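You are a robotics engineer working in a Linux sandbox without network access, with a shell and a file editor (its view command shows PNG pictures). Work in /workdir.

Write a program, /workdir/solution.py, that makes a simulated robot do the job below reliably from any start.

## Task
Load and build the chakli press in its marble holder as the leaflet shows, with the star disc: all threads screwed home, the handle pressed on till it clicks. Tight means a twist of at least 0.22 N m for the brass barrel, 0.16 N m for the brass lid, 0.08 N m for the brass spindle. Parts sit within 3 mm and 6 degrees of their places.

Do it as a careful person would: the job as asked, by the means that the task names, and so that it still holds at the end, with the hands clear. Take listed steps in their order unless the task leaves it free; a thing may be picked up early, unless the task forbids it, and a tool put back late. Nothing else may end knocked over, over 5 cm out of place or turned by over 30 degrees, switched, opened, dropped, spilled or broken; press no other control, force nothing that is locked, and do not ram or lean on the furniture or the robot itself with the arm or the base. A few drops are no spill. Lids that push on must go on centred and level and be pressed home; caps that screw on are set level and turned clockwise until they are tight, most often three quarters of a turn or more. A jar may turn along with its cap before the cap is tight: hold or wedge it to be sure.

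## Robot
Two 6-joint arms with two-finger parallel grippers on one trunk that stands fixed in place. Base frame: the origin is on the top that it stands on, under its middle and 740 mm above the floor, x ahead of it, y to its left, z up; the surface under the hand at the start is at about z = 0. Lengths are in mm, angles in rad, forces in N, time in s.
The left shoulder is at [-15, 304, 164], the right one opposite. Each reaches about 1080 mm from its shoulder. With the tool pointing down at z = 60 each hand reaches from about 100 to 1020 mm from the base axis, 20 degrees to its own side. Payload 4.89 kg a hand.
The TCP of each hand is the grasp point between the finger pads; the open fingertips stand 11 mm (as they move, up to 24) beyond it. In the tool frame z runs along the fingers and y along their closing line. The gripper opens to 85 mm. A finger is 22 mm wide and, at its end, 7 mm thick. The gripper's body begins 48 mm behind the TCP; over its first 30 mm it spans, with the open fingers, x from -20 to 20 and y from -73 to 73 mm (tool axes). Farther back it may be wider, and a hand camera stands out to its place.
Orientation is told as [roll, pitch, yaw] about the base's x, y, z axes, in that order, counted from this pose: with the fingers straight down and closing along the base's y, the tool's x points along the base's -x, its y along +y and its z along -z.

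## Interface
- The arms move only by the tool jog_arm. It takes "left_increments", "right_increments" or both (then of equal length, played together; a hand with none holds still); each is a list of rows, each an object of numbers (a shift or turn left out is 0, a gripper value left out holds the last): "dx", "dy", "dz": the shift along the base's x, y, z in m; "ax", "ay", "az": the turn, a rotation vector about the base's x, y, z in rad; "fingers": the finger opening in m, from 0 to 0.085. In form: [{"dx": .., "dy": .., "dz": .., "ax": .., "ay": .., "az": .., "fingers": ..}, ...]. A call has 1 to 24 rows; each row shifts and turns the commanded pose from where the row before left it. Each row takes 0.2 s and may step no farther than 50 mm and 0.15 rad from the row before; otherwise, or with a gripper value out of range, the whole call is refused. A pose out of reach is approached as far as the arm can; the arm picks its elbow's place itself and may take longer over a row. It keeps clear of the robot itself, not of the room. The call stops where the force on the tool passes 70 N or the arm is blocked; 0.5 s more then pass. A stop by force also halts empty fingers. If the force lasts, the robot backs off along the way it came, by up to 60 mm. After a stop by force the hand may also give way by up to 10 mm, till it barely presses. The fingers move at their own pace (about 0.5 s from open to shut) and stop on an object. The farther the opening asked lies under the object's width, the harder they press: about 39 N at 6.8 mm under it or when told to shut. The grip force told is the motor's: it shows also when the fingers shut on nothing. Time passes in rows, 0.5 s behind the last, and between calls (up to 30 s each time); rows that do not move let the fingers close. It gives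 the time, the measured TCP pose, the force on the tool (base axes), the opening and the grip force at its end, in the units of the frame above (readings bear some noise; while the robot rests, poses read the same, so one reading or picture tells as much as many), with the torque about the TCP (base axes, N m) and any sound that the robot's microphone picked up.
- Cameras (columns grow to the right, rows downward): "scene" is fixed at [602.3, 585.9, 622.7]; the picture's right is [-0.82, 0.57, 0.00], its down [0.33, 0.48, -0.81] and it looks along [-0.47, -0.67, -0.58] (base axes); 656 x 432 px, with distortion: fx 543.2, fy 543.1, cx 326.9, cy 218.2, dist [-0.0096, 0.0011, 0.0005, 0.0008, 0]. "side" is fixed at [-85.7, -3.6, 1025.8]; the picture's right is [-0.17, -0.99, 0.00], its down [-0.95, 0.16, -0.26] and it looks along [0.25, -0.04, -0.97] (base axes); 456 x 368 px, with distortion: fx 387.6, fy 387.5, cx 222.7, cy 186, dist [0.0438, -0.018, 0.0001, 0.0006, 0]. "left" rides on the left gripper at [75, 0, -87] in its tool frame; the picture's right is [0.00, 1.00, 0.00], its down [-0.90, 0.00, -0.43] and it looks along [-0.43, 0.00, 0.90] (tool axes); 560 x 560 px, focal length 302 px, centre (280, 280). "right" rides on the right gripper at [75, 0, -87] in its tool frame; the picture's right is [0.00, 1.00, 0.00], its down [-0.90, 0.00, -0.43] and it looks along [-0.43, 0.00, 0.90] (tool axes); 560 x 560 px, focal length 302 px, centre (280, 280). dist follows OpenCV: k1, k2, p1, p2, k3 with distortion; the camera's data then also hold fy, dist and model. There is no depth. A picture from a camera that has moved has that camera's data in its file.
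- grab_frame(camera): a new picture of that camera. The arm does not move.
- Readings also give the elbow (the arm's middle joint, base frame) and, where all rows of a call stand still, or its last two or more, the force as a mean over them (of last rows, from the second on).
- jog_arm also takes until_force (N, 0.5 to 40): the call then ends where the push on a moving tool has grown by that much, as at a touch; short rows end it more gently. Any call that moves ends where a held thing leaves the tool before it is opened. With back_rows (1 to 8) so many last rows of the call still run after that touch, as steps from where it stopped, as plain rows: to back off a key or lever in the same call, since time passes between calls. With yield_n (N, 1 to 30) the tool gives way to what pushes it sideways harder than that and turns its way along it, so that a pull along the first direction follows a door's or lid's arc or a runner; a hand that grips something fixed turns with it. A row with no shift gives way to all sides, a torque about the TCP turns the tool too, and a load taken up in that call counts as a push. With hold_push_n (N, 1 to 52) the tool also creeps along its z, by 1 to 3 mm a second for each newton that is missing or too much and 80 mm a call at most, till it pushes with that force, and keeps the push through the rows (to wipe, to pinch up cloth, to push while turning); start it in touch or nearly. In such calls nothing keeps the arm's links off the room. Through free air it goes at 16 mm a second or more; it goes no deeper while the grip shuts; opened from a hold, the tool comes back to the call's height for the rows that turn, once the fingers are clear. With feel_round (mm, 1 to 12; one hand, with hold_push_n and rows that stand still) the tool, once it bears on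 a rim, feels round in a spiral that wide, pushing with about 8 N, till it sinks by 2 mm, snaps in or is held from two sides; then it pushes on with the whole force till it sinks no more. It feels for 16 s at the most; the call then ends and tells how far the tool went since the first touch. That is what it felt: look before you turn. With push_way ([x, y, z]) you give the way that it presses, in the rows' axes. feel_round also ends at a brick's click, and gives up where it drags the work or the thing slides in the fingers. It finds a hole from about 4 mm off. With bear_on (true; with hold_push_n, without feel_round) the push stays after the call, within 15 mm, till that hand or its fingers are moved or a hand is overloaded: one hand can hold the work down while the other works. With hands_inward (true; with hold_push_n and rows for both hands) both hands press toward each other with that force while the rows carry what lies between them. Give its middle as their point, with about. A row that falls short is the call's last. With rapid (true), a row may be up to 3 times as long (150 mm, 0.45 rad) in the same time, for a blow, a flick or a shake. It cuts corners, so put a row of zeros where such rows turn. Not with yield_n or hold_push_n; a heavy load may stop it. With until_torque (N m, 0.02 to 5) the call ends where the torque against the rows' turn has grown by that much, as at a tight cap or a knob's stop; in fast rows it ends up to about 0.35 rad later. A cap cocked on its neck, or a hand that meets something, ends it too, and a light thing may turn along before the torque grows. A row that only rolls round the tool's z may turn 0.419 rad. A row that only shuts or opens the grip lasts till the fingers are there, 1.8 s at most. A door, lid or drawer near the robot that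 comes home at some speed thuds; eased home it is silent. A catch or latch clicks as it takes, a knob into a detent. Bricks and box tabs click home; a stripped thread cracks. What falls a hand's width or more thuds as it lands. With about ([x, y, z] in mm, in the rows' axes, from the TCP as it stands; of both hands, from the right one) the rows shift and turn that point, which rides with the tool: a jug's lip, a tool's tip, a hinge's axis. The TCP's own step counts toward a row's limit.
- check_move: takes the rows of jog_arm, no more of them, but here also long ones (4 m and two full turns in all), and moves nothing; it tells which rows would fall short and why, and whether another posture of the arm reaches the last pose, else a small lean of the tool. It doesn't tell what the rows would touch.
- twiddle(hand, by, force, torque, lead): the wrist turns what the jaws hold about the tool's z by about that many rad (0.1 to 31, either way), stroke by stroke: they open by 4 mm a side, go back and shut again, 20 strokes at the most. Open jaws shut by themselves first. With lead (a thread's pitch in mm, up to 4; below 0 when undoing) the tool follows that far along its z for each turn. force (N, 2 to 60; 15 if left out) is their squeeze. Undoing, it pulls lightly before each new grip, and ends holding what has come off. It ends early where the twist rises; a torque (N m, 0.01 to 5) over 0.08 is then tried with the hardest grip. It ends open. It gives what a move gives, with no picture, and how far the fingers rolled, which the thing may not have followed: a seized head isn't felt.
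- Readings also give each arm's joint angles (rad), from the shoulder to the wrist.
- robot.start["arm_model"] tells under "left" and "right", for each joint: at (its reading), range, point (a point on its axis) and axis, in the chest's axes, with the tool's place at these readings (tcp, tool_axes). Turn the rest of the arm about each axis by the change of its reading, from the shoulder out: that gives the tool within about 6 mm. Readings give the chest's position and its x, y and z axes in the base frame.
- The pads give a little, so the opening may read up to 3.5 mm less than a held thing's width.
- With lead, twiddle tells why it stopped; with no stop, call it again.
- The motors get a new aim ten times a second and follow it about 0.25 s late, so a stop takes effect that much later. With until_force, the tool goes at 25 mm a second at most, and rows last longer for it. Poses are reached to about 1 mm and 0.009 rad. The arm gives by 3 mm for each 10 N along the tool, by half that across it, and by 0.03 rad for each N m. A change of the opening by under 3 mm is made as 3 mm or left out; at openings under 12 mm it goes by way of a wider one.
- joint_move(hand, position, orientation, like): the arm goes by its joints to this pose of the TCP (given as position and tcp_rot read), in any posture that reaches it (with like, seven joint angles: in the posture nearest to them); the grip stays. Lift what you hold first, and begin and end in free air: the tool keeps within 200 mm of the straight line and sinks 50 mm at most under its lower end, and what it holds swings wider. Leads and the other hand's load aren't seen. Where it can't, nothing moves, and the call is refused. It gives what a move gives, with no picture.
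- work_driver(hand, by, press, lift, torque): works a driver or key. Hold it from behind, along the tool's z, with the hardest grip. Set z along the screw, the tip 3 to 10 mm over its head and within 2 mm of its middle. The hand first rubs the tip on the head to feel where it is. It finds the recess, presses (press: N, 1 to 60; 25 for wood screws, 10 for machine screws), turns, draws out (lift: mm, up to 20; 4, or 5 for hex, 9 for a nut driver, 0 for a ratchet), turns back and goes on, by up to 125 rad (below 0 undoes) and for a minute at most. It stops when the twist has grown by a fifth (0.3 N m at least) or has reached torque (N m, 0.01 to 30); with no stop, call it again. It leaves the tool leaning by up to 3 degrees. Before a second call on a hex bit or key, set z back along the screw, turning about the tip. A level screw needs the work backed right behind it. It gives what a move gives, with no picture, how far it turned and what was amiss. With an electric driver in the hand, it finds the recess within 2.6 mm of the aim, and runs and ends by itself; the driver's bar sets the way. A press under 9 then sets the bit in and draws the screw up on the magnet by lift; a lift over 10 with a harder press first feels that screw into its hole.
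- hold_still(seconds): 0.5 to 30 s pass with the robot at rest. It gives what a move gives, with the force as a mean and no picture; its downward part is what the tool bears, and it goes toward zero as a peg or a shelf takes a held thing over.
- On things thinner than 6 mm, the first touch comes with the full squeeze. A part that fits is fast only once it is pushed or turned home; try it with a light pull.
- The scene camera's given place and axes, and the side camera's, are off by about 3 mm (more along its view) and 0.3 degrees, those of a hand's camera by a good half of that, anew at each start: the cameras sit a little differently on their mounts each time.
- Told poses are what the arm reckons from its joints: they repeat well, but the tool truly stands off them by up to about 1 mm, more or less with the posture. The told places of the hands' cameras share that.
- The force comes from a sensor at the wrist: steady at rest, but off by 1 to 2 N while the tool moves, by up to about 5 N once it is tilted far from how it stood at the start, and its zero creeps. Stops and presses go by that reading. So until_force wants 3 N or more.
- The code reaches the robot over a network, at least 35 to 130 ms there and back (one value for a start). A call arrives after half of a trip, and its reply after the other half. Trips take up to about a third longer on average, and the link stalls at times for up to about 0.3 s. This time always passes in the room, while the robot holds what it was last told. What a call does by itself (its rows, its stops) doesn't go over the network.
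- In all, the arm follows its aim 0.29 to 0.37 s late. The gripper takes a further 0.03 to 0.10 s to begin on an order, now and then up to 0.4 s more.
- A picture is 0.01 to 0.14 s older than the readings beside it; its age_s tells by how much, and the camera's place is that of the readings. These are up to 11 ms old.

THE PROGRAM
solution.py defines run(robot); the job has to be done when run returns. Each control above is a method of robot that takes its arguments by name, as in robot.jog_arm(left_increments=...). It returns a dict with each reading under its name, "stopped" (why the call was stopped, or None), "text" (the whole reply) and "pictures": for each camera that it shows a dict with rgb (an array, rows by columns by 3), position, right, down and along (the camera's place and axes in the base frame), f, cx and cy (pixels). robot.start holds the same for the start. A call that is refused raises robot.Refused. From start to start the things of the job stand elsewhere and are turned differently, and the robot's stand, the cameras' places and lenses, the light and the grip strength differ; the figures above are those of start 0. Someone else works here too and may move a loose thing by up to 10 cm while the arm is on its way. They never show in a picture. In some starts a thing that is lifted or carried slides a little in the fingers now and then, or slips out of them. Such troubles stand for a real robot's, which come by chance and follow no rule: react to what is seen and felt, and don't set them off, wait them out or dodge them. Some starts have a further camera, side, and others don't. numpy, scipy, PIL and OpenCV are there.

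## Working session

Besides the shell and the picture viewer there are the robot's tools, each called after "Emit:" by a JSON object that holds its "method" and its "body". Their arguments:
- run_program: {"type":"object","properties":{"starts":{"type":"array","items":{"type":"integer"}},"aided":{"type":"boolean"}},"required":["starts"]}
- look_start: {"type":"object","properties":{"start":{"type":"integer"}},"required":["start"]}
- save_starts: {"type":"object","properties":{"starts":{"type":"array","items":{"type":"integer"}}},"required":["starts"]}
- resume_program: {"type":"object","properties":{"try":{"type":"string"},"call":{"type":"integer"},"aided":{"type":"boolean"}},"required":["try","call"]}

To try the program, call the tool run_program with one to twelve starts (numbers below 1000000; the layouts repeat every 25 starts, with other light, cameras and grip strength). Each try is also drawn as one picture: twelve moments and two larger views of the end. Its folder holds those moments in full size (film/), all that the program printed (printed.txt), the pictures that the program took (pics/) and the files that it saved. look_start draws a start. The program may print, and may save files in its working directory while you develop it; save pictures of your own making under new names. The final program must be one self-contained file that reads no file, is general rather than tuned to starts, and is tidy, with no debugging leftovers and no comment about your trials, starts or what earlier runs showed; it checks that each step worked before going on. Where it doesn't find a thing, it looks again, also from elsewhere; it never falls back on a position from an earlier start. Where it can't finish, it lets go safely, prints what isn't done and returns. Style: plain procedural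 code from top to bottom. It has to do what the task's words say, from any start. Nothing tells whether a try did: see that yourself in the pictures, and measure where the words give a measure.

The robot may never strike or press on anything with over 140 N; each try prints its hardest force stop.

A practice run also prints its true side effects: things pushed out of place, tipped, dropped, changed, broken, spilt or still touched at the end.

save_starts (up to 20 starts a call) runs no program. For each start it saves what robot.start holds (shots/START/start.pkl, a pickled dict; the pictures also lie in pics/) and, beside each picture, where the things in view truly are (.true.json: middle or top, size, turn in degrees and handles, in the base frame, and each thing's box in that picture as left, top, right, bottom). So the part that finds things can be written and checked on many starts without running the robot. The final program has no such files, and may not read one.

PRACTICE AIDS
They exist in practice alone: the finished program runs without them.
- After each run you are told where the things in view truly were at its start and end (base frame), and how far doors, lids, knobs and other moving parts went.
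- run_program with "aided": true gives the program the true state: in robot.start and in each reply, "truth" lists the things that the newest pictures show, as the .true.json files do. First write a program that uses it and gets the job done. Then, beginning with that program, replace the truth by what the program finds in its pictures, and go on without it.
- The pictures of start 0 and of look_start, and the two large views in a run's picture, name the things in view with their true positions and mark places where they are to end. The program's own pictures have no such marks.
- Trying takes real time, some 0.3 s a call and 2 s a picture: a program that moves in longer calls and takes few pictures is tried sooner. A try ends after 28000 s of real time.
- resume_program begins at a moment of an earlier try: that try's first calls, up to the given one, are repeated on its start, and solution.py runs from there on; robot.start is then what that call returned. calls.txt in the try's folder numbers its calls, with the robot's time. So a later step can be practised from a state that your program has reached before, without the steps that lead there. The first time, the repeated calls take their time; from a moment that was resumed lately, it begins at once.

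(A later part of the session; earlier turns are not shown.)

```bash
cd /workdir && ls runs | tail -8; cat runs/022_start3/log.txt | cut -c1-210
```

```text
018_start3
019_start3
020_start3
021_start3
022_start1
022_start2
022_start3
022_start4
[10]  sightings holder [(0.98, [137.3, 2.5], 0.0)] TRUE ([139.0, 5.0, 11.0], -84.0, 0, [0.0, 22.0])
[13]  sightings holder [(0.99, [137.2, 2.7], 0.0)] TRUE ([139.0, 5.0, 11.0], -84.0, 0, [0.0, 22.0])
[20] calibrate True [-0.58  2.08  2.9 ] [0.37 0.03 0.05] [137.61   4.58   0.  ] TRUE ([139.0, 5.0, 11.0], -84.0, 0, [0.0, 22.0])
[20] ===== ring t 38.2
[25]  sightings ring [(0.86, [170.5, 268.8], 29.0), (0.86, [170.5, 268.8], 29.1), (0.56, [171.0, 178.7], -0.8)] TRUE ([172.0, 270.0, 13.0], -91.0, 0, [4.0, 22.0])
[26]  check: right hand would fall short: row 2 (row 2: the arm would meet the other arm; short by 17.0 mm and 0.0 rad; no clear posture reaches the last pose from here; it 
[29]  sightings ring [(0.97, [170.9, 269.0], 28.8), (0.97, [170.9, 269.0], 28.8)] TRUE ([172.0, 270.0, 13.0], -91.0, 0, [4.0, 22.0])
[35]  sink False to 34.0 p[170.9, 269.3, 33.7] r[-0.005, 0.0, 1.55] F[0.1, 0.1, 0.6] T[-0.01, 0.01, 0.02] w68.0 g0.2
[37]  seen_hold ring [ 0.19 -0.27  4.1 ] TRUE (array([  0.72,  -0.98, -29.91]), 0)
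[37] take ring (array([ -0.27,   0.  , -29.9 ]), 0.0) p[170.9, 269.3, 33.9] r[-0.005, 0.0, 1.55] F[0.4, 0.3, 0.5] T[-0.04, 0.06, 0.0] w54.0 g38.7 TRUE (array([  0.72,  -0.98, -29.91]), 0)
[41] sightings holder [(0.98, [138.1, 4.7], -0.0), (0.59, [219.8, 235.4], 0.0)] TRUE ([139.0, 5.0, 11.0], -84.0, 0, [0.0, 22.0])
[41]  seen_hold ring [-0.05  0.43  3.39] TRUE (array([ -0.11,  -1.26, -30.6 ]), 0)
[41] follow_slide True foot [ -0.27   0.   -29.9 ] lean -0.000 p[137.7, 80.2, 139.6] r[-0.002, 0.004, 1.571] F[0.2, 0.6, -1.5] T[-0.08, 0.05, 0.0] w54.0 g38.4
[41] aim (array([138.12,   4.65]), np.float64(1.686269268752167)) holder [138.12   4.65  -0.  ] socket 36.6
[42] bring_foot True miss [ 0.1  -0.15  0.4 ]
[45]  bring_foot True miss [ 1.35  0.03 -0.1 ]
[46]   jog 13 {'dz': -0.001} p[139.0, 4.7, 50.0] r[-0.002, -0.003, 1.691] F[-0.1, 0.1, -1.2] T[0.04, 0.08, 0.02] w54.0 g39.3  the force on the tool changed by as much as was asked; the commanded  
[46]  sink True to 43.1 p[139.0, 4.7, 50.0] r[-0.002, -0.003, 1.691] F[-0.1, 0.1, -1.2] T[0.04, 0.08, 0.02] w54.0 g39.3
[47]  jog 2 {} p[137.1, 3.7, 44.2] r[-0.009, -0.003, 1.698] F[-0.4, -1.5, 0.5] T[-0.02, 0.16, 0.03] w54.0 g39.0  it sank and bears again, or is held from two sides; the commanded pos 
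[47] set_in True foot [137.39   3.55  14.3 ]
[52]  jog 18 {'dz': -0.001} p[138.6, 4.9, 53.6] r[0.0, -0.003, 1.571] F[0.5, -0.4, 1.2] T[0.02, 0.08, 0.02] w44.4 g0.5  the force on the tool changed by as much as was asked; the commanded  
[52] sink True to 50.8 p[138.6, 4.9, 53.6] r[0.0, -0.003, 1.571] F[0.5, -0.4, 1.2] T[0.02, 0.08, 0.02] w44.4 g0.5
[53] ===== disc t 87.3
[57]  sightings disc [(1.0, [60.8, 228.5], -0.0)] TRUE ([62.0, 230.0, 15.0], -91.0, 0, [14.0, 16.0])
[58]  check: right hand would fall short: row 1, 2 (row 1: the arm would meet the other arm; short by 15.0 mm and 0.0 rad; no clear posture reaches the last pose from here)
[59]  check: right hand would fall short: row 2 (row 2: the arm would meet the other arm; short by 19.0 mm and 0.0 rad; no clear posture reaches the last pose from here; it 
[62]  sightings disc [(1.0, [60.4, 229.1], 0.0)] TRUE ([62.0, 230.0, 15.0], -91.0, 0, [14.0, 16.0])
[67]  sink False to 32.5 p[60.2, 229.0, 32.5] r[0.005, 0.003, 1.571] F[0.6, -0.1, 0.6] T[0.02, 0.07, 0.01] w58.3 g0.0
[69]  seen_hold disc [ 0.66 -0.36 -0.88] TRUE (array([  1.05,  -0.99, -18.49]), 0)
[69] take disc (array([  0.12,  -0.  , -18.5 ]), -1.571) p[60.1, 229.0, 32.5] r[0.005, 0.003, 1.571] F[0.2, -0.2, 0.6] T[0.03, 0.03, 0.01] w43.9 g19.0 TRUE (array([  1.05,  -0.99, -18.49]), 0)
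[73] sightings holder [(0.97, [136.4, 3.2], -0.0)] TRUE ([138.0, 4.0, 11.0], -83.0, 0, [0.0, 22.0])
[73]  seen_hold disc [0.19 1.46 1.41] TRUE (array([  1.25,  -0.94, -18.69]), 0)
[73] follow_slide True foot [  0.12  -0.   -18.5 ] lean 0.003 p[138.1, 79.8, 134.7] r[0.002, 0.003, 1.571] F[0.3, 0.1, -0.5] T[-0.01, 0.05, 0.0] w43.9 g18.4
[73] aim (array([137.12,   3.4 ]), 1.5707963267948966) holder [136.35   3.16  -0.  ] socket 36.5
[75] bring_foot True miss [-0.03 -0.29  0.3 ]
[77]  bring_foot True miss [ 0.22 -0.13 -0.31]
[79]  sink False to 54.8 p[137.2, 2.9, 54.1] r[0.003, -0.002, 1.571] F[0.5, -0.1, 0.3] T[0.02, 0.06, 0.01] w43.9 g19.4
[79] set_in True foot [137.14   3.06  35.6 ]
[84]  jog 20 {'dz': -0.001} p[137.8, 3.1, 42.6] r[0.003, -0.002, 1.571] F[0.8, -0.1, 1.1] T[0.02, 0.09, 0.0] w0.0 g29.2  the force on the tool changed by as much as was asked; the commanded  
[84] sink True to 40.0 p[137.8, 3.1, 42.6] r[0.003, -0.002, 1.571] F[0.8, -0.1, 1.1] T[0.02, 0.09, 0.0] w0.0 g29.2
[85] ===== barrel t 122.7
[89]  sightings barrel [(1.0, [168.8, 181.9], -0.0)] TRUE ([170.0, 183.0, 47.0], -91.0, 0, [4.0, 89.0])
[92]  sightings barrel [(1.0, [169.3, 182.3], -0.0)] TRUE ([170.0, 183.0, 47.0], -91.0, 0, [4.0, 89.0])
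[98]  sink False to 80.0 p[169.4, 182.5, 79.8] r[0.002, 0.0, 1.571] F[0.8, -0.1, 0.2] T[0.03, 0.1, 0.01] w62.4 g0.1
[100]  seen_hold barrel [-0.33 -0.86  0.68] TRUE (array([  0.43,  -0.77, -75.5 ]), 0)
[100] take barrel (array([ -0.36,  -0.  , -76.  ]), -1.571) p[169.3, 182.5, 80.0] r[0.002, -0.002, 1.571] F[0.6, -0.4, 0.4] T[0.06, 0.1, 0.01] w44.9 g38.6 TRUE (array([  0.43,  -0.77, -75.5 ]), 0)
[104] sightings holder [(0.97, [136.7, 2.8], 0.0)] TRUE ([138.0, 4.0, 11.0], -83.0, 0, [0.0, 22.0])
[104]  seen_hold barrel [-0.04 -0.96  0.22] TRUE (array([  0.37,  -1.37, -76.6 ]), 0)
[104] follow_slide True foot [ -0.36  -0.   -76.  ] lean -0.002 p[136.7, 77.7, 134.1] r[0.002, 0.002, 1.571] F[0.7, 0.2, -1.8] T[-0.03, 0.11, -0.01] w44.9 g38.6
[104] aim (array([137.51,   3.12]), 1.5707963267948966) holder [136.7   2.8  -0. ] socket 36.6
[105] bring_foot True miss [ 0.17 -0.21 -0.29]
[108]  bring_foot True miss [-0.26 -0.28  0.2 ]
[109]   jog 14 {'dz': -0.001} p[138.0, 3.0, 106.5] r[0.002, -0.004, 1.571] F[0.3, -0.3, -2.4] T[0.03, 0.04, 0.0] w44.9 g39.5  the force on the tool changed by as much as was asked; the commanded  
[109]  sink True to 98.5 p[138.0, 3.0, 106.5] r[0.002, -0.004, 1.571] F[0.3, -0.3, -2.4] T[0.03, 0.04, 0.0] w44.9 g39.5
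[110]  jog 2 {} p[137.2, 4.3, 99.6] r[0.019, 0.002, 1.544] F[-6.6, -1.7, 6.4] T[-0.02, 0.37, 0.0] w44.9 g37.7 None 
[110] set_in True foot [135.74   3.82  23.62]
[111] jog 23 {'az': -0.14} p[136.0, 3.3, 98.7] r[-0.002, 0.002, -1.679] F[-2.5, 0.9, 0.7] T[-0.01, 0.38, 0.04] w44.9 g39.0 None 
[116] regrip free -0.01 p[137.2, 3.7, 100.7] r[0.002, 0.002, -2.585] F[-0.3, 1.1, -0.2] T[-0.01, 0.05, -0.03] w44.9 g38.2
[117] jog 21 {'az': -0.25} p[136.5, 4.0, 98.6] r[-0.004, -0.002, -1.55] F[-2.7, 1.0, 2.9] T[-0.07, 0.29, 0.03] w44.4 g38.5 None 
[122] regrip free 0.0 p[136.9, 3.5, 99.3] r[-0.002, 0.003, -2.583] F[-1.4, 1.1, 0.3] T[-0.05, 0.16, -0.02] w44.9 g38.1
[123] jog 21 {'az': -0.25} p[137.0, 4.0, 97.5] r[-0.007, 0.004, -1.545] F[-4.1, 1.3, 5.2] T[-0.13, 0.28, 0.02] w44.9 g38.4 None 
[128] regrip free -0.01 p[137.3, 3.4, 96.7] r[-0.002, -0.003, -2.59] F[0.6, 0.7, 0.0] T[-0.04, 0.12, -0.02] w44.4 g38.4
[129] jog 24 {'az': -0.14} p[136.4, 3.5, 95.4] r[0.005, 0.0, 0.339] F[-2.6, 0.1, 3.9] T[-0.06, 0.16, 0.03] w44.4 g38.5 None 
[130] jog 14 {'az': -0.14} p[136.4, 3.5, 95.0] r[-0.003, 0.002, -1.464] F[0.1, -0.1, 0.8] T[-0.03, 0.08, -0.29] w43.9 g38.2  the torque grew by the amount asked; the commanded pose is now the me 
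[135] regrip free 0.0 p[137.0, 3.1, 97.0] r[-0.001, 0.003, 1.601] F[-0.6, 0.3, -0.5] T[-0.05, 0.05, 0.0] w44.4 g38.2
[136] jog 4 {'az': -0.02} p[136.7, 3.4, 96.8] r[0.0, 0.003, 1.581] F[-3.9, -1.4, 8.5] T[-0.17, 0.15, 0.27] w44.4 g38.2 None 
[137] jog 4 {'az': -0.015} p[136.8, 3.4, 96.9] r[0.002, 0.005, 1.571] F[-4.0, -1.9, 8.7] T[-0.12, 0.14, 0.21] w44.4 g38.1 None 
[138] jog 4 {'az': -0.03} p[136.2, 3.3, 96.7] r[-0.002, 0.005, 1.544] F[-4.0, -2.0, 8.6] T[-0.06, 0.27, 0.27] w44.4 g38.7 None 
[139] jog 4 {'az': -0.04} p[136.2, 3.3, 96.7] r[-0.002, 0.005, 1.508] F[-3.8, -1.7, 8.4] T[-0.12, 0.15, 0.44] w44.4 g38.7 None 
[144]  jog 17 {'dz': -0.001} p[137.3, 3.4, 126.7] r[-0.002, -0.004, 1.574] F[0.6, 0.6, 1.1] T[-0.08, 0.08, 0.0] w36.0 g0.0  the force on the tool changed by as much as was asked; the commanded  
[144] sink True to 123.8 p[137.3, 3.4, 126.7] r[-0.002, -0.004, 1.574] F[0.6, 0.6, 1.1] T[-0.08, 0.08, 0.0] w36.0 g0.0
[155]  sightings holder [(1.0, [137.5, 2.5], -0.0)] TRUE ([137.0, 4.0, 11.0], -83.0, 0, [0.0, 22.0])
[162] calibrate True [-1.33  0.39  0.69] [ 0.28 -0.09  0.27] [136.38   2.94   0.  ] TRUE ([137.0, 4.0, 11.0], -83.0, 0, [0.0, 22.0])
[162] ===== dough t 290.4
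[167]  sightings dough [(1.0, [212.8, -190.2], -0.0)] TRUE ([214.0, -189.0, 32.0], -96.0, 0, [4.0, 60.0])
[171]  sightings dough [(1.0, [213.0, -190.4], -0.0)] TRUE ([214.0, -189.0, 32.0], -96.0, 0, [4.0, 60.0])
[178]  sink False to 68.0 p[211.9, -191.3, 67.9] r[-0.005, 0.0, -1.567] F[0.2, -0.4, 0.9] T[0.06, 0.01, 0.02] w56.4 g0.1
[180]  seen_hold dough [  5.46 -10.51   7.83] TRUE (array([ -1.  ,   0.25, -64.7 ]), 0)
[180] take dough (array([ -0.55,   0.  , -64.7 ]), 1.567) p[211.9, -191.0, 68.7] r[-0.004, 0.0, -1.567] F[0.5, -0.9, 3.0] T[0.06, 0.03, 0.01] w32.9 g4.2 TRUE (array([ -1.  ,   0.25, -64.7 ]), 0)
[184] sightings holder [(1.0, [136.4, 2.8], 0.0)] TRUE ([137.0, 4.0, 11.0], -83.0, 0, [0.0, 22.0])
[184]  seen_hold dough [  4.57 -10.57   7.89] TRUE (array([ -1.19,   0.31, -64.21]), 1)
[184] follow_slide True foot [ -0.55   0.   -64.7 ] lean -0.000 p[136.5, -72.3, 188.2] r[0.005, 0.003, -1.576] F[0.3, -0.9, -0.5] T[0.15, 0.01, 0.02] w32.4 g4.1
[184] aim (array([136.47,   2.5 ]), -1.5707963267948966) holder [136.45   2.83   0.  ] socket 36.6
[185] bring_foot True miss [0.02 0.03 0.1 ]
[188]  bring_foot True miss [1.6  0.28 0.01]
[190]   jog 22 {'dz': -0.001} p[137.7, 1.3, 127.5] r[-0.003, 0.005, -1.568] F[0.1, -0.2, 0.5] T[0.06, 0.03, 0.03] w32.4 g3.8  the force on the tool changed by as much as was asked; the commanded  
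[190]  sink True to 128.1 p[137.7, 1.3, 127.5] r[-0.003, 0.005, -1.568] F[0.1, -0.2, 0.5] T[0.06, 0.03, 0.03] w32.4 g3.8
[190] set_in True foot [137.5    2.17  62.81]
[192] ===== piston t 333.7
[196]  sightings piston [(1.0, [136.4, -181.9], 0.0)] TRUE ([137.0, -181.0, 16.0], -96.0, 0, [4.0, 28.0])
[200]  sightings piston [(1.0, [136.5, -182.3], 0.0)] TRUE ([137.0, -181.0, 16.0], -96.0, 0, [4.0, 28.0])
[206]  sink False to 42.0 p[136.8, -182.3, 42.0] r[0.002, 0.0, -1.576] F[-0.2, -0.4, 0.8] T[0.06, -0.03, 0.01] w36.4 g0.0
[208]  seen_hold piston [ 0.82 -0.18  1.49] TRUE (array([ -1.3 ,   0.14, -38.1 ]), 0)
[208] take piston (array([  0.01,  -0.  , -38.1 ]), 1.576) p[136.8, -182.3, 42.1] r[0.002, 0.0, -1.576] F[0.4, -0.3, 1.8] T[0.09, 0.03, 0.02] w16.1 g38.9 TRUE (array([ -1.3 ,   0.14, -38.1 ]), 0)
[212] sightings holder [(1.0, [136.3, 2.8], 0.0)] TRUE ([137.0, 4.0, 11.0], -83.0, 0, [0.0, 22.0])
[212]  seen_hold piston [ 0.73 -0.4   2.72] TRUE (array([ -1.5 ,   0.51, -38.5 ]), 0)
[212] follow_slide True foot [  0.01  -0.   -38.1 ] lean -0.000 p[136.5, -72.5, 161.5] r[0.0, 0.0, -1.565] F[0.5, -0.7, -0.9] T[0.11, 0.05, -0.01] w16.1 g38.9
[212] aim (array([136.24,   2.58]), -1.5707963267948966) holder [136.33   2.82   0.  ] socket 36.6
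[213] bring_foot True miss [-0.14  0.19 -0.5 ]
[215]  bring_foot True miss [ 0.06 -0.11  0.6 ]
[216]  sink False to 129.1 p[136.3, 2.2, 128.9] r[0.0, 0.002, -1.567] F[0.5, -0.1, 0.1] T[0.02, 0.06, 0.01] w16.1 g39.0
[216] set_in True foot [136.3    2.27  90.8 ]
[221] sink False to 124.5 p[135.9, 2.3, 123.9] r[0.0, 0.002, -1.567] F[-0.4, 0.0, 0.5] T[0.0, -0.07, 0.01] w0.0 g31.5
[222] ===== lid t 369.1
[226]  sightings lid [(1.0, [123.1, -271.5], -0.0)] TRUE ([124.0, -270.0, 16.0], -96.0, 0, [4.0, 28.0])
[227]  check: left hand would fall short: row 1, 2 (row 1: the arm would meet the other arm; short by 31.0 mm and 0.0 rad; no clear posture reaches the last pose from here)
[228]  check: left hand would fall short: row 1, 2 (row 1: the arm would meet the other arm; short by 4.0 mm and 0.0 rad; no clear posture reaches the last pose from here; it
[232]  sightings lid [(1.0, [123.3, -272.3], 0.0)] TRUE ([124.0, -270.0, 16.0], -96.0, 0, [4.0, 28.0])
[240]  sink False to 27.0 p[123.1, -273.2, 26.3] r[0.002, -0.002, -1.574] F[0.4, -0.5, 0.8] T[0.07, 0.02, 0.01] w67.6 g0.0
[242]  seen_hold lid [-0.66  1.86 -0.2 ] TRUE (array([ -3.22,  -0.11, -22.29]), 0)
[242] take lid (array([ -0.99,   0.  , -22.3 ]), 1.574) p[123.1, -273.2, 26.3] r[0.0, -0.002, -1.574] F[0.3, -0.5, 0.5] T[0.05, 0.05, 0.03] w52.8 g38.5 TRUE (array([ -3.22,  -0.11, -22.29]), 0)
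[246] sightings holder [(1.0, [136.4, 2.7], -0.0)] TRUE ([137.0, 4.0, 11.0], -83.0, 0, [0.0, 22.0])
[246]  seen_hold lid [-0.84  1.57  0.27] TRUE (array([ -3.02,   0.59, -22.59]), 0)
[246] follow_slide True foot [ -0.99   0.   -22.3 ] lean -0.002 p[136.4, -73.0, 146.6] r[0.0, -0.002, -1.574] F[-0.5, -0.4, -0.4] T[0.05, -0.09, 0.01] w52.8 g39.1
[246] aim (array([136.28,   2.5 ]), -1.5707963267948966) holder [136.39   2.73   0.  ] socket 36.6
[247] bring_foot True miss [ 0.46 -0.18  0.21]
[249]  bring_foot True miss [ 0.18  0.59 -0.5 ]
[252]  sink False to 125.3 p[136.4, 1.3, 123.7] r[0.0, 0.0, -1.576] F[1.2, -1.9, -0.6] T[0.09, 0.03, 0.02] w52.4 g39.1
[252] set_in True foot [136.41   2.29 101.4 ]
[253] jog 16 {'az': -0.14} p[134.8, 4.3, 122.1] r[-0.011, 0.0, 2.47] F[-0.1, 2.1, 1.3] T[0.11, -0.02, 0.04] w52.4 g38.6 None 
[258] regrip free 0.0 p[136.6, 2.0, 123.5] r[0.0, 0.005, 1.496] F[0.3, 0.6, 3.5] T[0.02, 0.06, -0.02] w52.8 g38.4
[259] jog 21 {'az': -0.25} p[137.2, 2.3, 122.1] r[-0.005, 0.0, 2.536] F[2.7, 0.2, 4.1] T[0.03, -0.04, 0.05] w52.8 g38.8 None 
[264] regrip free 0.01 p[136.4, 2.5, 120.8] r[-0.002, -0.003, 1.499] F[0.3, 0.0, 0.9] T[0.02, 0.0, 0.02] w52.8 g38.5
[265] jog 21 {'az': -0.25} p[137.1, 2.2, 119.2] r[-0.005, 0.001, 2.531] F[2.3, 2.3, 3.6] T[0.07, -0.13, 0.04] w52.8 g38.5 None 
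[270] regrip free 0.0 p[136.7, 2.4, 118.9] r[0.002, 0.0, 1.504] F[0.0, 0.6, 0.5] T[-0.06, -0.05, 0.0] w52.0 g38.6
[271] jog 24 {'az': -0.14} p[137.1, 3.3, 118.2] r[0.0, 0.0, -1.857] F[0.0, 2.8, 4.2] T[0.16, 0.03, 0.04] w52.0 g38.4 None 
[272] jog 14 {'az': -0.14} p[137.3, 2.8, 117.4] r[-0.002, 0.002, 2.466] F[3.2, -0.1, 3.9] T[0.07, 0.08, 0.05] w52.0 g38.4 None 
[277] regrip free 0.01 p[136.6, 2.7, 117.1] r[-0.007, -0.002, 1.501] F[0.5, -0.6, 0.2] T[0.08, 0.03, 0.02] w52.8 g38.8
[278] jog 24 {'az': -0.14} p[136.5, 2.9, 116.9] r[-0.007, -0.002, 1.032] F[0.5, 0.5, 0.3] T[-0.02, 0.01, -0.17] w52.8 g39.1  the torque grew by the amount asked; the commanded pose is now the me 
[283] regrip free 0.01 p[136.7, 2.9, 117.1] r[0.004, 0.0, -0.597] F[1.8, 1.0, 0.3] T[0.07, 0.02, 0.0] w52.8 g38.8
[284] jog 4 {'az': -0.02} p[136.8, 2.7, 117.0] r[0.002, -0.002, -0.618] F[2.4, 2.0, 7.9] T[0.09, -0.04, 0.05] w52.8 g38.6 None 
[285] jog 4 {'az': -0.04} p[136.8, 2.4, 117.0] r[0.002, -0.005, -0.647] F[3.1, 1.1, 8.1] T[0.09, 0.03, 0.16] w52.8 g38.6 None 
[286] jog 4 {'az': -0.0436} p[136.5, 2.3, 117.0] r[0.005, -0.002, -0.698] F[2.8, 1.2, 8.2] T[0.04, 0.07, 0.18] w52.8 g38.5 None 
[287] jog 4 {'az': -0.06} p[136.5, 2.4, 116.9] r[0.006, -0.003, -0.758] F[3.1, 2.3, 8.4] T[0.05, 0.03, 0.22] w52.8 g38.6 None 
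[288] jog 4 {'az': -0.06} p[136.7, 2.7, 116.9] r[0.002, 0.0, -0.813] F[2.4, 2.5, 8.6] T[0.08, -0.04, 0.23] w52.8 g38.6 None 
[289] jog 4 {'az': -0.06} p[136.6, 2.8, 116.8] r[0.004, -0.002, -0.871] F[2.7, 2.2, 7.4] T[0.08, -0.01, 0.24] w52.8 g38.7 None 
[290] jog 4 {'az': -0.06} p[136.5, 2.8, 116.8] r[0.004, -0.004, -0.936] F[2.5, 2.1, 8.3] T[0.08, -0.04, 0.25] w52.8 g38.9 None 
[291] jog 4 {'az': -0.06} p[136.6, 3.0, 116.6] r[0.005, -0.004, -0.991] F[2.2, 3.1, 7.0] T[0.09, -0.14, 0.31] w52.8 g38.8 None 
[296]  jog 18 {'dz': -0.001} p[136.2, 2.5, 142.2] r[0.0, 0.002, -1.568] F[0.3, -0.6, 1.3] T[0.1, -0.01, 0.02] w0.0 g28.6  the force on the tool changed by as much as was asked; the commanded  
[296] sink True to 139.0 p[136.2, 2.5, 142.2] r[0.0, 0.002, -1.568] F[0.3, -0.6, 1.3] T[0.1, -0.01, 0.02] w0.0 g28.6
[297] ===== spindle t 496.3
[301]  sightings spindle [(0.78, [202.2, -283.2], 0.0)] TRUE ([203.0, -282.0, 45.0], -96.0, 0, [4.0, 86.0])
[305]  sightings spindle [(1.0, [202.7, -283.0], -0.0)] TRUE ([203.0, -282.0, 45.0], -96.0, 0, [4.0, 86.0])
[311]  sink False to 80.0 p[202.5, -282.3, 80.1] r[-0.005, 0.002, -1.569] F[0.2, -0.7, 0.7] T[0.11, -0.01, 0.02] w43.9 g0.0
[313]  seen_hold spindle [ 0.64  0.74 -0.35] TRUE (array([ -0.23,   0.68, -76.3 ]), 0)
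[313] take spindle (array([  0.88,   0.  , -76.3 ]), 1.569) p[202.5, -282.3, 80.3] r[-0.005, 0.002, -1.569] F[0.1, 0.0, 0.5] T[0.09, 0.06, 0.02] w25.6 g38.7 TRUE (array([ -0.23,   0.68, -76.3 ]), 0)
[317] sightings holder [(1.0, [136.3, 2.8], -0.0)] TRUE ([137.0, 3.0, 11.0], -84.0, 0, [0.0, 22.0])
[317]  seen_hold spindle [ 0.83  0.37 -0.48] TRUE (array([ -0.53,   0.6 , -76.1 ]), 0)
[317] follow_slide True foot [  0.88   0.   -76.3 ] lean 0.002 p[136.5, -72.6, 214.1] r[-0.003, 0.002, -1.578] F[0.2, -0.6, -0.2] T[0.09, -0.01, 0.0] w25.6 g38.7
[317] aim (array([136.22,   2.4 ]), -1.5707963267948966) holder [136.27   2.79   0.  ] socket 36.6
[319] bring_foot True miss [-0.54  0.52  0.  ]
[321]  bring_foot True miss [-0.31 -0.41 -0.89]
[322]   jog 10 {'dz': -0.001} p[136.5, 3.0, 190.4] r[-0.005, -0.005, -1.571] F[0.1, 0.2, -2.6] T[0.01, -0.07, 0.01] w25.6 g38.7  the force on the tool changed by as much as was asked; the commanded  
[322]  sink True to 187.8 p[136.5, 3.0, 190.4] r[-0.005, -0.005, -1.571] F[0.1, 0.2, -2.6] T[0.01, -0.07, 0.01] w25.6 g38.7
[322] set_in True foot [136.12   1.74 114.11]
[323] jog 16 {'az': -0.14} p[136.4, 0.6, 189.8] r[-0.007, -0.004, 2.469] F[-0.1, 2.0, 3.4] T[0.27, -0.08, 0.03] w25.6 g38.9 None 
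[328] regrip free 0.0 p[136.1, 2.3, 189.6] r[-0.002, -0.004, 1.499] F[0.9, -0.5, 0.4] T[0.09, -0.01, -0.01] w25.2 g38.7
[329] jog 21 {'az': -0.25} p[136.7, 2.7, 187.7] r[-0.002, 0.001, 2.531] F[2.9, 0.3, 3.6] T[0.02, -0.05, 0.02] w25.2 g38.8 None 
[334] regrip free 0.0 p[136.4, 2.4, 187.3] r[0.002, 0.002, 1.503] F[0.9, -0.7, 1.1] T[0.13, 0.0, -0.01] w25.2 g38.9
[335] jog 21 {'az': -0.25} p[136.5, 2.6, 185.3] r[-0.003, 0.0, 2.534] F[1.0, 0.8, 3.2] T[-0.02, -0.01, 0.01] w25.2 g38.6 None 
[341] regrip free 0.0 p[136.0, 1.5, 185.3] r[-0.007, 0.005, 1.494] F[0.4, 1.0, 0.4] T[0.0, -0.03, -0.01] w25.2 g38.4
[342] jog 21 {'az': -0.25} p[137.0, 1.6, 183.3] r[-0.007, -0.004, 2.531] F[1.8, 2.0, 4.0] T[0.29, 0.06, 0.01] w24.8 g38.9 None 
[347] regrip free 0.02 p[136.3, 1.9, 182.9] r[-0.003, 0.0, 1.501] F[2.1, -0.3, 1.7] T[0.06, 0.11, 0.01] w24.8 g38.6
[348] jog 21 {'az': -0.25} p[136.9, 2.8, 181.1] r[-0.002, -0.002, 2.532] F[1.4, 0.5, 0.4] T[0.24, 0.04, 0.02] w24.8 g38.5 None 
[353] regrip free -0.01 p[136.2, 2.7, 181.4] r[-0.005, 0.002, 1.499] F[1.3, -0.6, 0.8] T[0.12, 0.13, 0.0] w25.2 g39.1
[354] jog 24 {'az': -0.14} p[136.2, 3.1, 180.7] r[-0.002, 0.002, -0.072] F[0.6, -0.4, 1.5] T[0.08, 0.09, -0.1] w25.2 g38.6  the torque grew by the amount asked; the commanded pose is now the me 
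[359] regrip free 0.0 p[136.3, 2.1, 180.9] r[-0.003, 0.002, -0.593] F[0.9, 0.5, 0.7] T[0.05, 0.03, 0.0] w25.2 g38.7
[360] jog 4 {'az': -0.02} p[136.4, 2.1, 180.9] r[-0.003, -0.002, -0.618] F[2.0, -0.4, 3.4] T[0.14, 0.01, 0.04] w25.2 g38.6 None 
[361] jog 4 {'az': -0.04} p[136.9, 2.4, 180.6] r[-0.005, 0.0, -0.651] F[1.2, 0.9, 3.2] T[0.01, 0.07, 0.12] w25.2 g38.8 None 
[362] jog 4 {'az': -0.02} p[136.8, 2.2, 180.6] r[-0.004, 0.002, -0.676] F[0.6, 2.2, 6.4] T[0.0, 0.11, 0.05] w25.2 g38.6 None 
[363] jog 4 {'az': -0.04} p[136.8, 2.3, 180.6] r[-0.003, 0.002, -0.714] F[0.7, 0.4, 3.8] T[0.12, 0.07, 0.12] w25.2 g38.3 None 
[364] jog 4 {'az': -0.0229} p[136.8, 2.4, 180.5] r[-0.004, 0.002, -0.736] F[1.2, 0.3, 3.5] T[0.1, 0.05, 0.11] w25.2 g39.0 None 
[365] jog 4 {'az': -0.0457} p[136.4, 2.3, 180.6] r[-0.002, 0.0, -0.782] F[1.4, 0.5, 3.5] T[0.07, 0.05, 0.12] w25.2 g38.9 None 
[366] jog 4 {'az': -0.06} p[136.7, 2.3, 180.5] r[-0.004, 0.0, -0.839] F[0.5, 0.4, 5.7] T[0.2, 0.05, 0.15] w25.2 g38.4 None 
[371]  jog 17 {'dz': -0.001} p[136.8, 2.3, 209.9] r[0.002, -0.002, -1.562] F[0.5, -1.0, 1.0] T[0.18, 0.07, 0.01] w0.0 g23.7  the force on the tool changed by as much as was asked; the commanded  
[371] sink True to 207.0 p[136.8, 2.3, 209.9] r[0.002, -0.002, -1.562] F[0.5, -1.0, 1.0] T[0.18, 0.07, 0.01] w0.0 g23.7
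[372] ===== handle t 625.0
[376]  sightings handle [(0.9, [52.7, -220.9], 83.7), (0.9, [52.7, -220.9], 83.7), (0.9, [52.7, -220.9], 83.7)] TRUE ([54.0, -220.0, 13.0], -96.0, 0, [4.0, 22.0])
[377]  check: left hand would fall short: row 1, 2 (row 1: the arm would meet the other arm; short by 11.0 mm and 0.0 rad; no clear posture reaches the last pose from here; i
[381]  sightings handle [(0.93, [53.1, -221.4], 83.6), (0.93, [53.1, -221.4], 83.6), (0.93, [53.1, -221.4], 83.6)] TRUE ([54.0, -220.0, 13.0], -96.0, 0, [4.0, 22.0])
[387]  sink False to 32.0 p[53.3, -222.0, 32.2] r[0.0, 0.004, -1.681] F[0.7, -0.7, 0.9] T[0.12, 0.07, 0.02] w37.9 g0.0
[389]  seen_hold handle [-2.39  6.33  4.76] TRUE (array([ -2.09,   0.43, -28.41]), 0)
[389] take handle (array([ -0.56,  -0.  , -28.4 ]), 3.139) p[53.3, -222.1, 32.4] r[0.002, 0.004, -1.681] F[0.4, -0.7, 0.9] T[0.13, 0.07, 0.01] w22.1 g39.0 TRUE (array([ -2.09,   0.43, -28.41]), 0)
[393] sightings holder [(0.99, [136.1, 2.6], 0.0)] TRUE ([137.0, 3.0, 11.0], -84.0, 0, [0.0, 22.0])
[393]  seen_hold handle [-2.32  6.84  4.89] TRUE (array([ -1.66,  -0.  , -28.5 ]), 0)
[393] follow_slide True foot [ -0.56  -0.   -28.4 ] lean 0.004 p[136.0, -72.7, 234.5] r[0.0, 0.002, -1.571] F[-0.4, -0.6, 0.6] T[0.12, -0.08, 0.01] w22.1 g38.9
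[393] aim (array([136.27,   1.78]), -1.5707963267948966) holder [136.06   2.62   0.  ] socket 36.6
[394] bring_foot True miss [ 0.14 -0.18  0.1 ]
[396]  bring_foot True miss [ 0.37 -0.12  0.1 ]
[397]  sink False to 210.9 p[136.6, 1.1, 210.3] r[0.0, 0.0, -1.454] F[0.1, -0.3, 0.2] T[0.06, 0.0, 0.01] w22.1 g38.3
[398]  jog 2 {} p[139.2, 1.7, 202.6] r[-0.005, -0.002, -1.447] F[-2.1, -0.4, 7.7] T[0.04, 0.2, 0.03] w22.1 g38.6 None 
[398] set_in True foot [139.     2.18 174.2 ]
[404]  jog 18 {'dz': -0.001} p[135.8, 1.6, 217.3] r[-0.005, 0.004, -1.576] F[0.6, -0.2, 1.6] T[0.07, 0.1, 0.01] w0.0 g31.7  the force on the tool changed by as much as was asked; the commanded  
[404] sink True to 214.0 p[135.8, 1.6, 217.3] r[-0.005, 0.004, -1.576] F[0.6, -0.2, 1.6] T[0.07, 0.1, 0.01] w0.0 g31.7
[411] jog 1 {'dz': -0.0015} p[136.3, 1.4, 215.8] r[-0.004, 0.0, -1.576] F[-2.3, 2.1, 23.6] T[0.22, 0.1, 0.02] w0.0 g28.9 None snap
[416]  jog 17 {'dz': -0.001} p[135.9, 1.5, 216.2] r[0.003, 0.002, -1.567] F[-0.1, -0.2, 2.0] T[0.07, -0.02, 0.01] w0.0 g30.8  the force on the tool changed by as much as was asked; the commanded  
[416] sink True to 213.0 p[135.9, 1.5, 216.2] r[0.003, 0.002, -1.567] F[-0.1, -0.2, 2.0] T[0.07, -0.02, 0.01] w0.0 g30.8
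[419] END t 700.1
```

```bash
cd /workdir && ls runs/022_start1; cat runs/022_start1/printed.txt; for s in 1 2 4; do echo "--- $s"; grep -E "MOVED|FAILED|=====|jog 2 \{\}|set_in|torque grew|jog 4 |END|thud|crack" runs/022_start$s/log.txt | cut -c1-170; done
```

```text
calls.txt
film
film.png
log.txt
pics
printed.txt
solution.py
views.pkl
ring: top felt at 32.0 mm, should be 32
disc: top felt at 19.0 mm, should be 19
barrel: tightened with 0.33 N m
barrel: top felt at 104.1 mm, should be 104
piston: top felt at 100.0 mm, should be 99
lid: tightened with 0.25 N m
lid: top felt at 118.1 mm, should be 118
spindle: tightened with 0.40 N m
spindle: top felt at 186.1 mm, should be 186
handle: top felt at 192.4 mm, should be 192
The press is loaded and built.
--- 1
[20] ===== ring t 36.6
[44]  jog 2 {} p[188.5, -7.8, 44.0] r[-0.005, 0.0, 1.086] F[0.2, -0.2, 0.8] T[-0.02, 0.07, 0.02] w54.0 g34.2  it sank and bears again, or is held from two sides; the comm
[44] set_in True foot [188.69  -7.77  13.8 ]
[50] ===== disc t 82.8
[73] set_in True foot [186.9   -7.72  35.79]
[79] ===== barrel t 116.6
[101] set_in True foot [188.08  -7.57  25.71]
[121] jog 14 {'az': -0.14} p[188.0, -8.0, 95.0] r[0.006, 0.0, -1.478] F[1.6, -0.2, 0.2] T[-0.02, 0.03, -0.22] w44.8 g33.9  the torque grew by the amount asked; the comman
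[127] jog 4 {'az': -0.02} p[188.2, -7.6, 97.1] r[-0.002, 0.0, 1.581] F[-0.8, -2.8, 8.1] T[0.0, 0.04, 0.06] w44.8 g33.4 None 
[128] jog 4 {'az': -0.04} p[188.2, -7.3, 97.3] r[-0.004, -0.002, 1.545] F[-0.5, -1.8, 7.9] T[-0.02, -0.04, 0.15] w44.8 g34.0 None 
[129] jog 4 {'az': -0.06} p[188.3, -7.3, 97.3] r[-0.007, 0.001, 1.487] F[2.2, -3.1, 8.3] T[-0.09, -0.02, 0.34] w44.8 g34.0 None 
[152] ===== dough t 254.5
[179] set_in True foot [187.03  -7.13  63.4 ]
[181] ===== piston t 295.8
[205] set_in True foot [188.55  -7.6   90.81]
[211] ===== lid t 330.2
[237]  jog 2 {} p[189.9, -6.7, 122.6] r[-0.005, -0.004, -1.554] F[-5.0, -2.6, 8.2] T[0.01, 0.3, -0.06] w52.8 g33.5 None 
[237] set_in True foot [189.79  -6.67  99.7 ]
[265] jog 24 {'az': -0.14} p[188.9, -7.6, 117.5] r[-0.003, -0.003, 1.093] F[1.7, -0.2, 0.4] T[-0.01, -0.03, -0.19] w52.8 g33.4  the torque grew by the amount asked; the c
[272] jog 4 {'az': -0.02} p[189.1, -8.7, 117.6] r[0.003, 0.0, -0.614] F[2.7, 4.0, 7.8] T[0.14, -0.07, 0.02] w52.5 g34.0 None 
[273] jog 4 {'az': -0.04} p[189.2, -8.9, 117.5] r[0.003, -0.002, -0.65] F[2.1, 2.2, 10.0] T[0.05, 0.0, 0.16] w52.5 g33.5 None 
[274] jog 4 {'az': -0.0314} p[189.2, -8.8, 117.5] r[0.003, -0.004, -0.681] F[2.6, 1.7, 7.6] T[-0.04, 0.01, 0.16] w52.5 g33.9 None 
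[275] jog 4 {'az': -0.06} p[189.3, -8.8, 117.4] r[0.002, -0.002, -0.742] F[2.5, 2.1, 7.5] T[0.03, -0.1, 0.19] w52.5 g33.6 None 
[276] jog 4 {'az': -0.06} p[189.0, -9.0, 117.4] r[0.005, -0.003, -0.801] F[2.2, 3.9, 8.1] T[0.09, -0.08, 0.19] w52.5 g33.3 None 
[277] jog 4 {'az': -0.06} p[189.0, -9.0, 117.4] r[0.005, 0.0, -0.86] F[2.2, 4.6, 10.8] T[0.09, -0.01, 0.21] w52.5 g34.1 None 
[278] jog 4 {'az': -0.06} p[188.9, -8.7, 117.3] r[0.005, -0.003, -0.918] F[2.4, 1.8, 7.6] T[0.03, 0.04, 0.24] w52.5 g34.3 None 
[279] jog 4 {'az': -0.06} p[189.0, -8.6, 117.2] r[0.004, 0.0, -0.978] F[2.5, 2.4, 7.3] T[0.06, -0.07, 0.25] w52.5 g33.6 None 
[285] ===== spindle t 471.9
[311] set_in True foot [188.07  -7.82 113.9 ]
[344] jog 24 {'az': -0.14} p[188.0, -8.1, 180.2] r[0.0, 0.0, -0.094] F[0.2, 1.2, 1.1] T[0.02, 0.0, -0.09] w25.2 g33.7  the torque grew by the amount asked; the commanded 
[350] jog 4 {'az': -0.02} p[188.2, -8.4, 181.1] r[-0.002, 0.0, -0.612] F[-0.4, 1.4, 5.5] T[0.02, 0.01, 0.07] w25.2 g33.6 None 
[351] jog 4 {'az': -0.0257} p[188.3, -8.4, 181.1] r[-0.002, -0.002, -0.637] F[-0.2, 0.7, 3.2] T[0.02, -0.03, 0.08] w25.2 g33.4 None 
[352] jog 4 {'az': -0.0514} p[188.4, -8.3, 181.2] r[-0.002, -0.002, -0.688] F[-0.6, 1.1, 5.4] T[0.01, -0.08, 0.11] w25.2 g34.0 None 
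[353] jog 4 {'az': -0.06} p[188.3, -8.3, 181.1] r[-0.001, -0.002, -0.749] F[0.2, 1.2, 5.5] T[0.02, 0.0, 0.13] w25.2 g34.1 None 
[354] jog 4 {'az': -0.06} p[188.1, -8.3, 181.1] r[0.0, -0.003, -0.808] F[1.9, 0.9, 5.2] T[-0.01, -0.04, 0.12] w25.2 g34.0 None 
[355] jog 4 {'az': -0.06} p[188.4, -8.3, 181.1] r[-0.002, -0.002, -0.865] F[0.0, 1.1, 5.4] T[0.06, 0.02, 0.12] w25.2 g33.7 None 
[356] jog 4 {'az': -0.06} p[188.1, -8.1, 181.1] r[0.0, -0.004, -0.92] F[1.7, 0.6, 5.2] T[0.1, -0.1, 0.4] w25.2 g33.6 None 
[362] ===== handle t 601.1
[388]  jog 2 {} p[188.4, -8.0, 202.3] r[-0.002, 0.003, -2.056] F[0.5, 0.9, 1.9] T[-0.08, -0.03, 0.01] w22.0 g33.4  it sank and bears again, or is held from two sides; the
[388] set_in True foot [188.4   -7.88 175.1 ]
[408] END t 659.4
--- 2
[20] ===== ring t 36.8
[44] set_in True foot [172.14  16.88  14.3 ]
[50] ===== disc t 78.2
[77] set_in True foot [172.18  17.36  35.6 ]
[83] ===== barrel t 113.2
[105] set_in True foot [171.95  16.97  25.3 ]
[126] jog 14 {'az': -0.14} p[172.2, 16.9, 94.9] r[-0.007, -0.001, -1.557] F[-0.5, 0.7, 1.0] T[-0.06, 0.07, 0.0] w44.0 g32.8  the torque grew by the amount asked; the comm
[132] jog 4 {'az': -0.02} p[171.9, 16.9, 97.1] r[-0.005, 0.002, 1.583] F[-0.5, -1.8, 8.0] T[-0.09, 0.08, 0.12] w44.5 g34.8 None 
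[133] jog 4 {'az': -0.0383} p[172.1, 16.9, 96.9] r[-0.007, 0.001, 1.548] F[0.8, -1.3, 7.7] T[-0.08, 0.07, 0.14] w44.0 g33.9 None 
[134] jog 4 {'az': -0.06} p[172.3, 17.1, 96.9] r[-0.007, 0.002, 1.494] F[0.1, -1.3, 8.6] T[-0.07, 0.06, 0.28] w44.0 g34.9 None 
[135] jog 4 {'az': -0.03} p[172.2, 17.2, 96.9] r[-0.009, 0.002, 1.468] F[2.5, -0.6, 7.7] T[-0.06, 0.08, 0.32] w44.0 g34.4 None 
[136] jog 4 {'az': -0.0225} p[172.3, 17.3, 96.9] r[-0.007, 0.003, 1.443] F[2.5, -0.4, 7.9] T[-0.06, 0.07, 0.4] w44.0 g34.7 None 
[159] ===== dough t 253.1
[188] set_in True foot [173.4   17.45  62.6 ]
[190] ===== piston t 295.0
[214] set_in True foot [173.49  17.22  90.1 ]
[220] ===== lid t 328.8
[245]  jog 2 {} p[171.7, 19.6, 122.2] r[0.014, -0.017, -1.562] F[3.8, -3.4, 6.4] T[-0.11, -0.2, -0.03] w52.8 g34.4 None 
[245] set_in True foot [172.02  19.24  99.4 ]
[273] jog 24 {'az': -0.14} p[172.8, 17.8, 117.5] r[0.0, 0.004, 1.168] F[0.4, -0.2, -0.9] T[-0.01, 0.0, -0.11] w52.8 g35.1  the torque grew by the amount asked; the comman
[279] jog 4 {'az': -0.02} p[172.2, 18.1, 117.7] r[0.007, -0.002, -0.611] F[-1.3, 1.0, 7.1] T[0.14, 0.1, 0.09] w52.8 g34.5 None 
[280] jog 4 {'az': -0.04} p[172.5, 18.1, 117.6] r[0.005, 0.0, -0.651] F[-2.7, 2.9, 10.7] T[-0.01, -0.08, 0.09] w52.8 g34.6 None 
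[281] jog 4 {'az': -0.06} p[172.4, 18.2, 117.6] r[0.005, -0.002, -0.708] F[-1.4, 1.6, 6.8] T[0.03, 0.07, 0.14] w52.8 g35.0 None 
[282] jog 4 {'az': -0.06} p[172.5, 18.2, 117.6] r[0.005, -0.002, -0.766] F[-0.9, 1.8, 8.7] T[0.01, 0.13, 0.16] w52.8 g34.5 None 
[283] jog 4 {'az': -0.06} p[172.5, 18.2, 117.6] r[0.005, -0.002, -0.831] F[-1.1, 1.2, 8.2] T[0.06, 0.1, 0.22] w52.8 g34.6 None 
[284] jog 4 {'az': -0.05} p[172.3, 18.1, 117.6] r[0.005, -0.002, -0.876] F[-1.6, 1.1, 7.6] T[0.01, 0.1, 0.2] w52.8 g35.2 None 
[285] jog 4 {'az': -0.06} p[172.4, 17.9, 117.5] r[0.004, -0.003, -0.932] F[-2.8, -2.0, 8.8] T[-0.04, 0.15, 0.23] w52.8 g34.4 None 
[286] jog 4 {'az': -0.06} p[172.3, 17.9, 117.5] r[0.005, -0.005, -0.993] F[-0.8, -2.2, 6.4] T[-0.03, -0.07, 0.25] w52.8 g34.8 None 
[292] ===== spindle t 468.5
[316] set_in True foot [173.3   18.12 114.3 ]
[348] jog 24 {'az': -0.14} p[174.3, 18.1, 180.1] r[-0.002, 0.0, -0.019] F[1.5, -0.2, -0.7] T[0.1, 0.06, -0.09] w25.2 g35.0  the torque grew by the amount asked; the comma
[354] jog 4 {'az': -0.02} p[172.9, 18.4, 181.1] r[0.0, -0.002, -0.618] F[-1.3, 0.3, 4.8] T[0.12, -0.01, 0.08] w25.5 g34.9 None 
[355] jog 4 {'az': -0.0156} p[172.9, 18.3, 181.1] r[0.0, -0.002, -0.632] F[-1.5, -0.5, 5.0] T[0.22, -0.05, 0.08] w25.5 g34.7 None 
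[356] jog 4 {'az': -0.0311} p[172.9, 18.3, 181.1] r[0.0, -0.002, -0.66] F[-1.6, 0.7, 4.9] T[0.02, -0.06, 0.09] w25.5 g34.9 None 
[357] jog 4 {'az': -0.06} p[172.9, 18.3, 181.1] r[0.0, -0.002, -0.721] F[-1.0, 0.6, 5.0] T[0.06, 0.03, 0.12] w25.5 g34.6 None 
[358] jog 4 {'az': -0.06} p[173.0, 18.3, 181.0] r[0.0, -0.002, -0.78] F[-1.0, 1.5, 6.7] T[0.04, 0.11, 0.13] w25.5 g34.7 None 
[364] ===== handle t 588.0
[389]  jog 2 {} p[175.4, 19.4, 202.6] r[-0.005, -0.018, -1.751] F[-2.9, -0.2, 7.1] T[-0.01, 0.2, 0.0] w22.0 g35.2 None 
[389] set_in True foot [175.16  18.89 174.1 ]
[410] END t 661.5
--- 4
[19] ===== ring t 35.9
[43] set_in True foot [150.64  -4.69  14.3 ]
[49] ===== disc t 78.0
[73] set_in True foot [150.54  -4.55  36.49]
[79] ===== barrel t 111.8
[103]  jog 2 {} p[150.0, -5.9, 100.2] r[0.007, -0.003, 1.553] F[0.0, 3.8, 5.8] T[0.21, 0.11, 0.02] w44.6 g32.7 None 
[103] set_in True foot [149.48  -5.05  23.91]
[125] jog 14 {'az': -0.14} p[150.2, -5.2, 95.7] r[-0.002, -0.002, -1.483] F[0.0, 0.3, 1.1] T[0.01, 0.02, -0.2] w44.3 g32.0  the torque grew by the amount asked; the comma
[131] jog 4 {'az': -0.02} p[150.7, -4.7, 96.5] r[-0.004, -0.004, 1.578] F[-3.7, -0.8, 6.5] T[-0.01, 0.15, 0.03] w44.6 g33.2 None 
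[132] jog 4 {'az': -0.04} p[150.6, -4.9, 96.5] r[-0.004, -0.005, 1.539] F[-1.9, -0.1, 8.1] T[-0.01, 0.09, 0.16] w44.6 g32.8 None 
[133] jog 4 {'az': -0.0585} p[150.6, -5.0, 96.5] r[-0.002, -0.004, 1.489] F[-4.7, -1.8, 8.7] T[-0.04, 0.05, 0.41] w44.6 g33.0 None 
[156] ===== dough t 272.1
[184] set_in True foot [150.5   -4.63  63.3 ]
[186] ===== piston t 314.5
[210] set_in True foot [150.62  -4.97  90.  ]
[216] ===== lid t 349.3
[243]  jog 2 {} p[150.5, -4.3, 122.5] r[-0.002, 0.0, -1.578] F[-0.4, -4.0, 8.7] T[-0.02, 0.06, -0.02] w52.9 g32.4 None 
[243] set_in True foot [150.46  -3.78  99.8 ]
[271] jog 24 {'az': -0.14} p[150.6, -4.4, 117.6] r[0.0, 0.0, 1.121] F[2.8, -0.6, 1.0] T[0.08, 0.11, -0.17] w52.9 g33.2  the torque grew by the amount asked; the commanded
[277] jog 4 {'az': -0.02} p[150.0, -5.0, 117.6] r[0.002, -0.002, -0.609] F[-1.1, 1.7, 8.5] T[0.13, 0.08, 0.09] w52.6 g33.3 None 
[278] jog 4 {'az': -0.034} p[150.5, -5.1, 117.5] r[0.002, 0.0, -0.649] F[-1.4, 1.5, 8.5] T[0.14, 0.03, 0.14] w52.6 g32.1 None 
[279] jog 4 {'az': -0.06} p[150.5, -5.1, 117.5] r[0.001, 0.0, -0.707] F[-1.3, 2.6, 7.6] T[0.02, 0.07, 0.17] w52.6 g33.2 None 
[280] jog 4 {'az': -0.06} p[150.5, -5.0, 117.5] r[0.002, 0.0, -0.768] F[-0.8, 2.3, 8.2] T[0.06, 0.13, 0.21] w52.6 g32.6 None 
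[281] jog 4 {'az': -0.06} p[150.4, -5.0, 117.5] r[0.002, 0.0, -0.826] F[-1.1, 2.2, 8.6] T[0.08, 0.12, 0.22] w52.6 g32.5 None 
[282] jog 4 {'az': -0.06} p[150.3, -5.1, 117.4] r[0.002, -0.002, -0.885] F[-1.3, 0.9, 8.8] T[0.12, 0.12, 0.2] w52.6 g32.7 None 
[283] jog 4 {'az': -0.06} p[150.2, -5.2, 117.4] r[0.0, -0.002, -0.939] F[-1.5, 0.9, 7.7] T[0.12, 0.09, 0.25] w52.6 g32.7 None 
[289] ===== spindle t 491.5
[313] set_in True foot [151.1   -4.75 114.3 ]
[347] jog 24 {'az': -0.14} p[151.4, -5.3, 179.6] r[-0.005, 0.003, -0.101] F[0.9, -0.2, 0.8] T[-0.03, 0.04, -0.14] w24.8 g33.0  the torque grew by the amount asked; the co
[353] jog 4 {'az': -0.02} p[150.2, -4.6, 180.7] r[-0.004, 0.004, -0.618] F[-1.3, 1.1, 5.4] T[0.1, 0.07, 0.06] w24.8 g33.2 None 
[354] jog 4 {'az': -0.04} p[150.2, -4.5, 180.7] r[-0.002, 0.002, -0.654] F[0.1, 1.0, 3.3] T[-0.05, 0.08, 0.11] w24.8 g32.5 None 
[355] jog 4 {'az': -0.048} p[150.2, -4.5, 180.7] r[-0.002, 0.002, -0.704] F[-0.1, 1.0, 5.7] T[0.05, 0.12, 0.13] w24.8 g32.3 None 
[356] jog 4 {'az': -0.06} p[150.3, -4.5, 180.6] r[-0.002, 0.002, -0.763] F[0.0, 0.0, 3.1] T[0.07, 0.07, 0.13] w24.8 g33.1 None 
[357] jog 4 {'az': -0.06} p[150.2, -4.5, 180.6] r[-0.002, 0.002, -0.824] F[0.4, 0.3, 3.4] T[0.03, 0.15, 0.15] w24.8 g32.5 None 
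[358] jog 4 {'az': -0.06} p[150.1, -4.9, 180.6] r[-0.003, 0.0, -0.879] F[-0.8, -0.1, 5.3] T[-0.01, 0.08, 0.25] w24.8 g32.3 None 
[364] ===== handle t 616.4
[391]  jog 2 {} p[152.0, -2.4, 202.6] r[-0.002, 0.004, -1.587] F[-2.5, -1.8, 7.8] T[-0.04, 0.16, -0.03] w22.0 g32.5 None 
[391] set_in True foot [151.93  -3.32 174.69]
[412] END t 691.8
```

```bash
cd /workdir && cat mk.sh; cat ed.py; cat tb.py | head -40; sed -n 125,135p runs/022_start1/calls.txt | cut -c1-200; sed -n 354,360p runs/022_start1/calls.txt | cut -c1-200
```

```text
#!/bin/bash
# build a test program: library + dev helpers + given body
cd /workdir/src; cat a_head.py b_move.py c_see.py d_job.py z_dev.py /workdir/$1 > ../solution.py
def sub(s,a,b):
    assert s.count(a)==1,(s.count(a),a)
    return s.replace(a,b)
def cut(s,a,b,new):
    i=s.index(a); j=s.index(b,i+1) if b else len(s)
    return s[:i]+new+s[j:]
def rd(n): return open('/workdir/src/'+n).read()
def wr(n,s): open('/workdir/src/'+n,'w').write(s)

def run(robot):
    robot=Spy(robot); now.update(read=robot.start,fix={'left':np.zeros(6)},top=104,holder=np.array([138,4.8,0]),carry=None)
    h='left'
    def P(t): print(t,st(h),now['read']['stopped'])
    P('start')
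    for w in (34,33,32):
        set_fingers(robot,h,w); P(w); jog(robot,h,[{}]*3); P(' still')
        set_fingers(robot,h,45)
    set_fingers(robot,h,56)
    rise(robot,h,150)
    p0=tcp(h)
    for ax in ('dx','dy'):
        out=[]
        for s in [1]*8+[-1]*8:
            jog(robot,h,[{ax:0.00025*s}]); out.append((tcp(h)-p0).round(1).tolist())
        print(ax,out)
    out=[]
    for k in range(6):
        jog(robot,h,[{}]); out.append((tcp(h)-p0).round(1).tolist())
    print('still',out)
    out=[]
    for k in range(6):
        jog(robot,h,[{'dz':0.003},{'dz':-0.003}]); out.append((tcp(h)-p0).round(1).tolist()+now['read']['left_tcp_rot'])
    print('updown',out)
125 202.8 s jog_arm
126 204.5 s jog_arm
127 206.1 s jog_arm
128 207.6 s jog_arm
129 209.1 s jog_arm
130 210.2 s jog_arm
131 211.5 s jog_arm
132 212.6 s jog_arm
133 213.7 s jog_arm
134 217.7 s jog_arm
135 218.8 s jog_arm
354 587.2 s jog_arm
355 588.7 s jog_arm
356 590.2 s jog_arm
357 591.3 s jog_arm
358 592.6 s jog_arm
359 593.8 s jog_arm
360 596.1 s jog_arm
```

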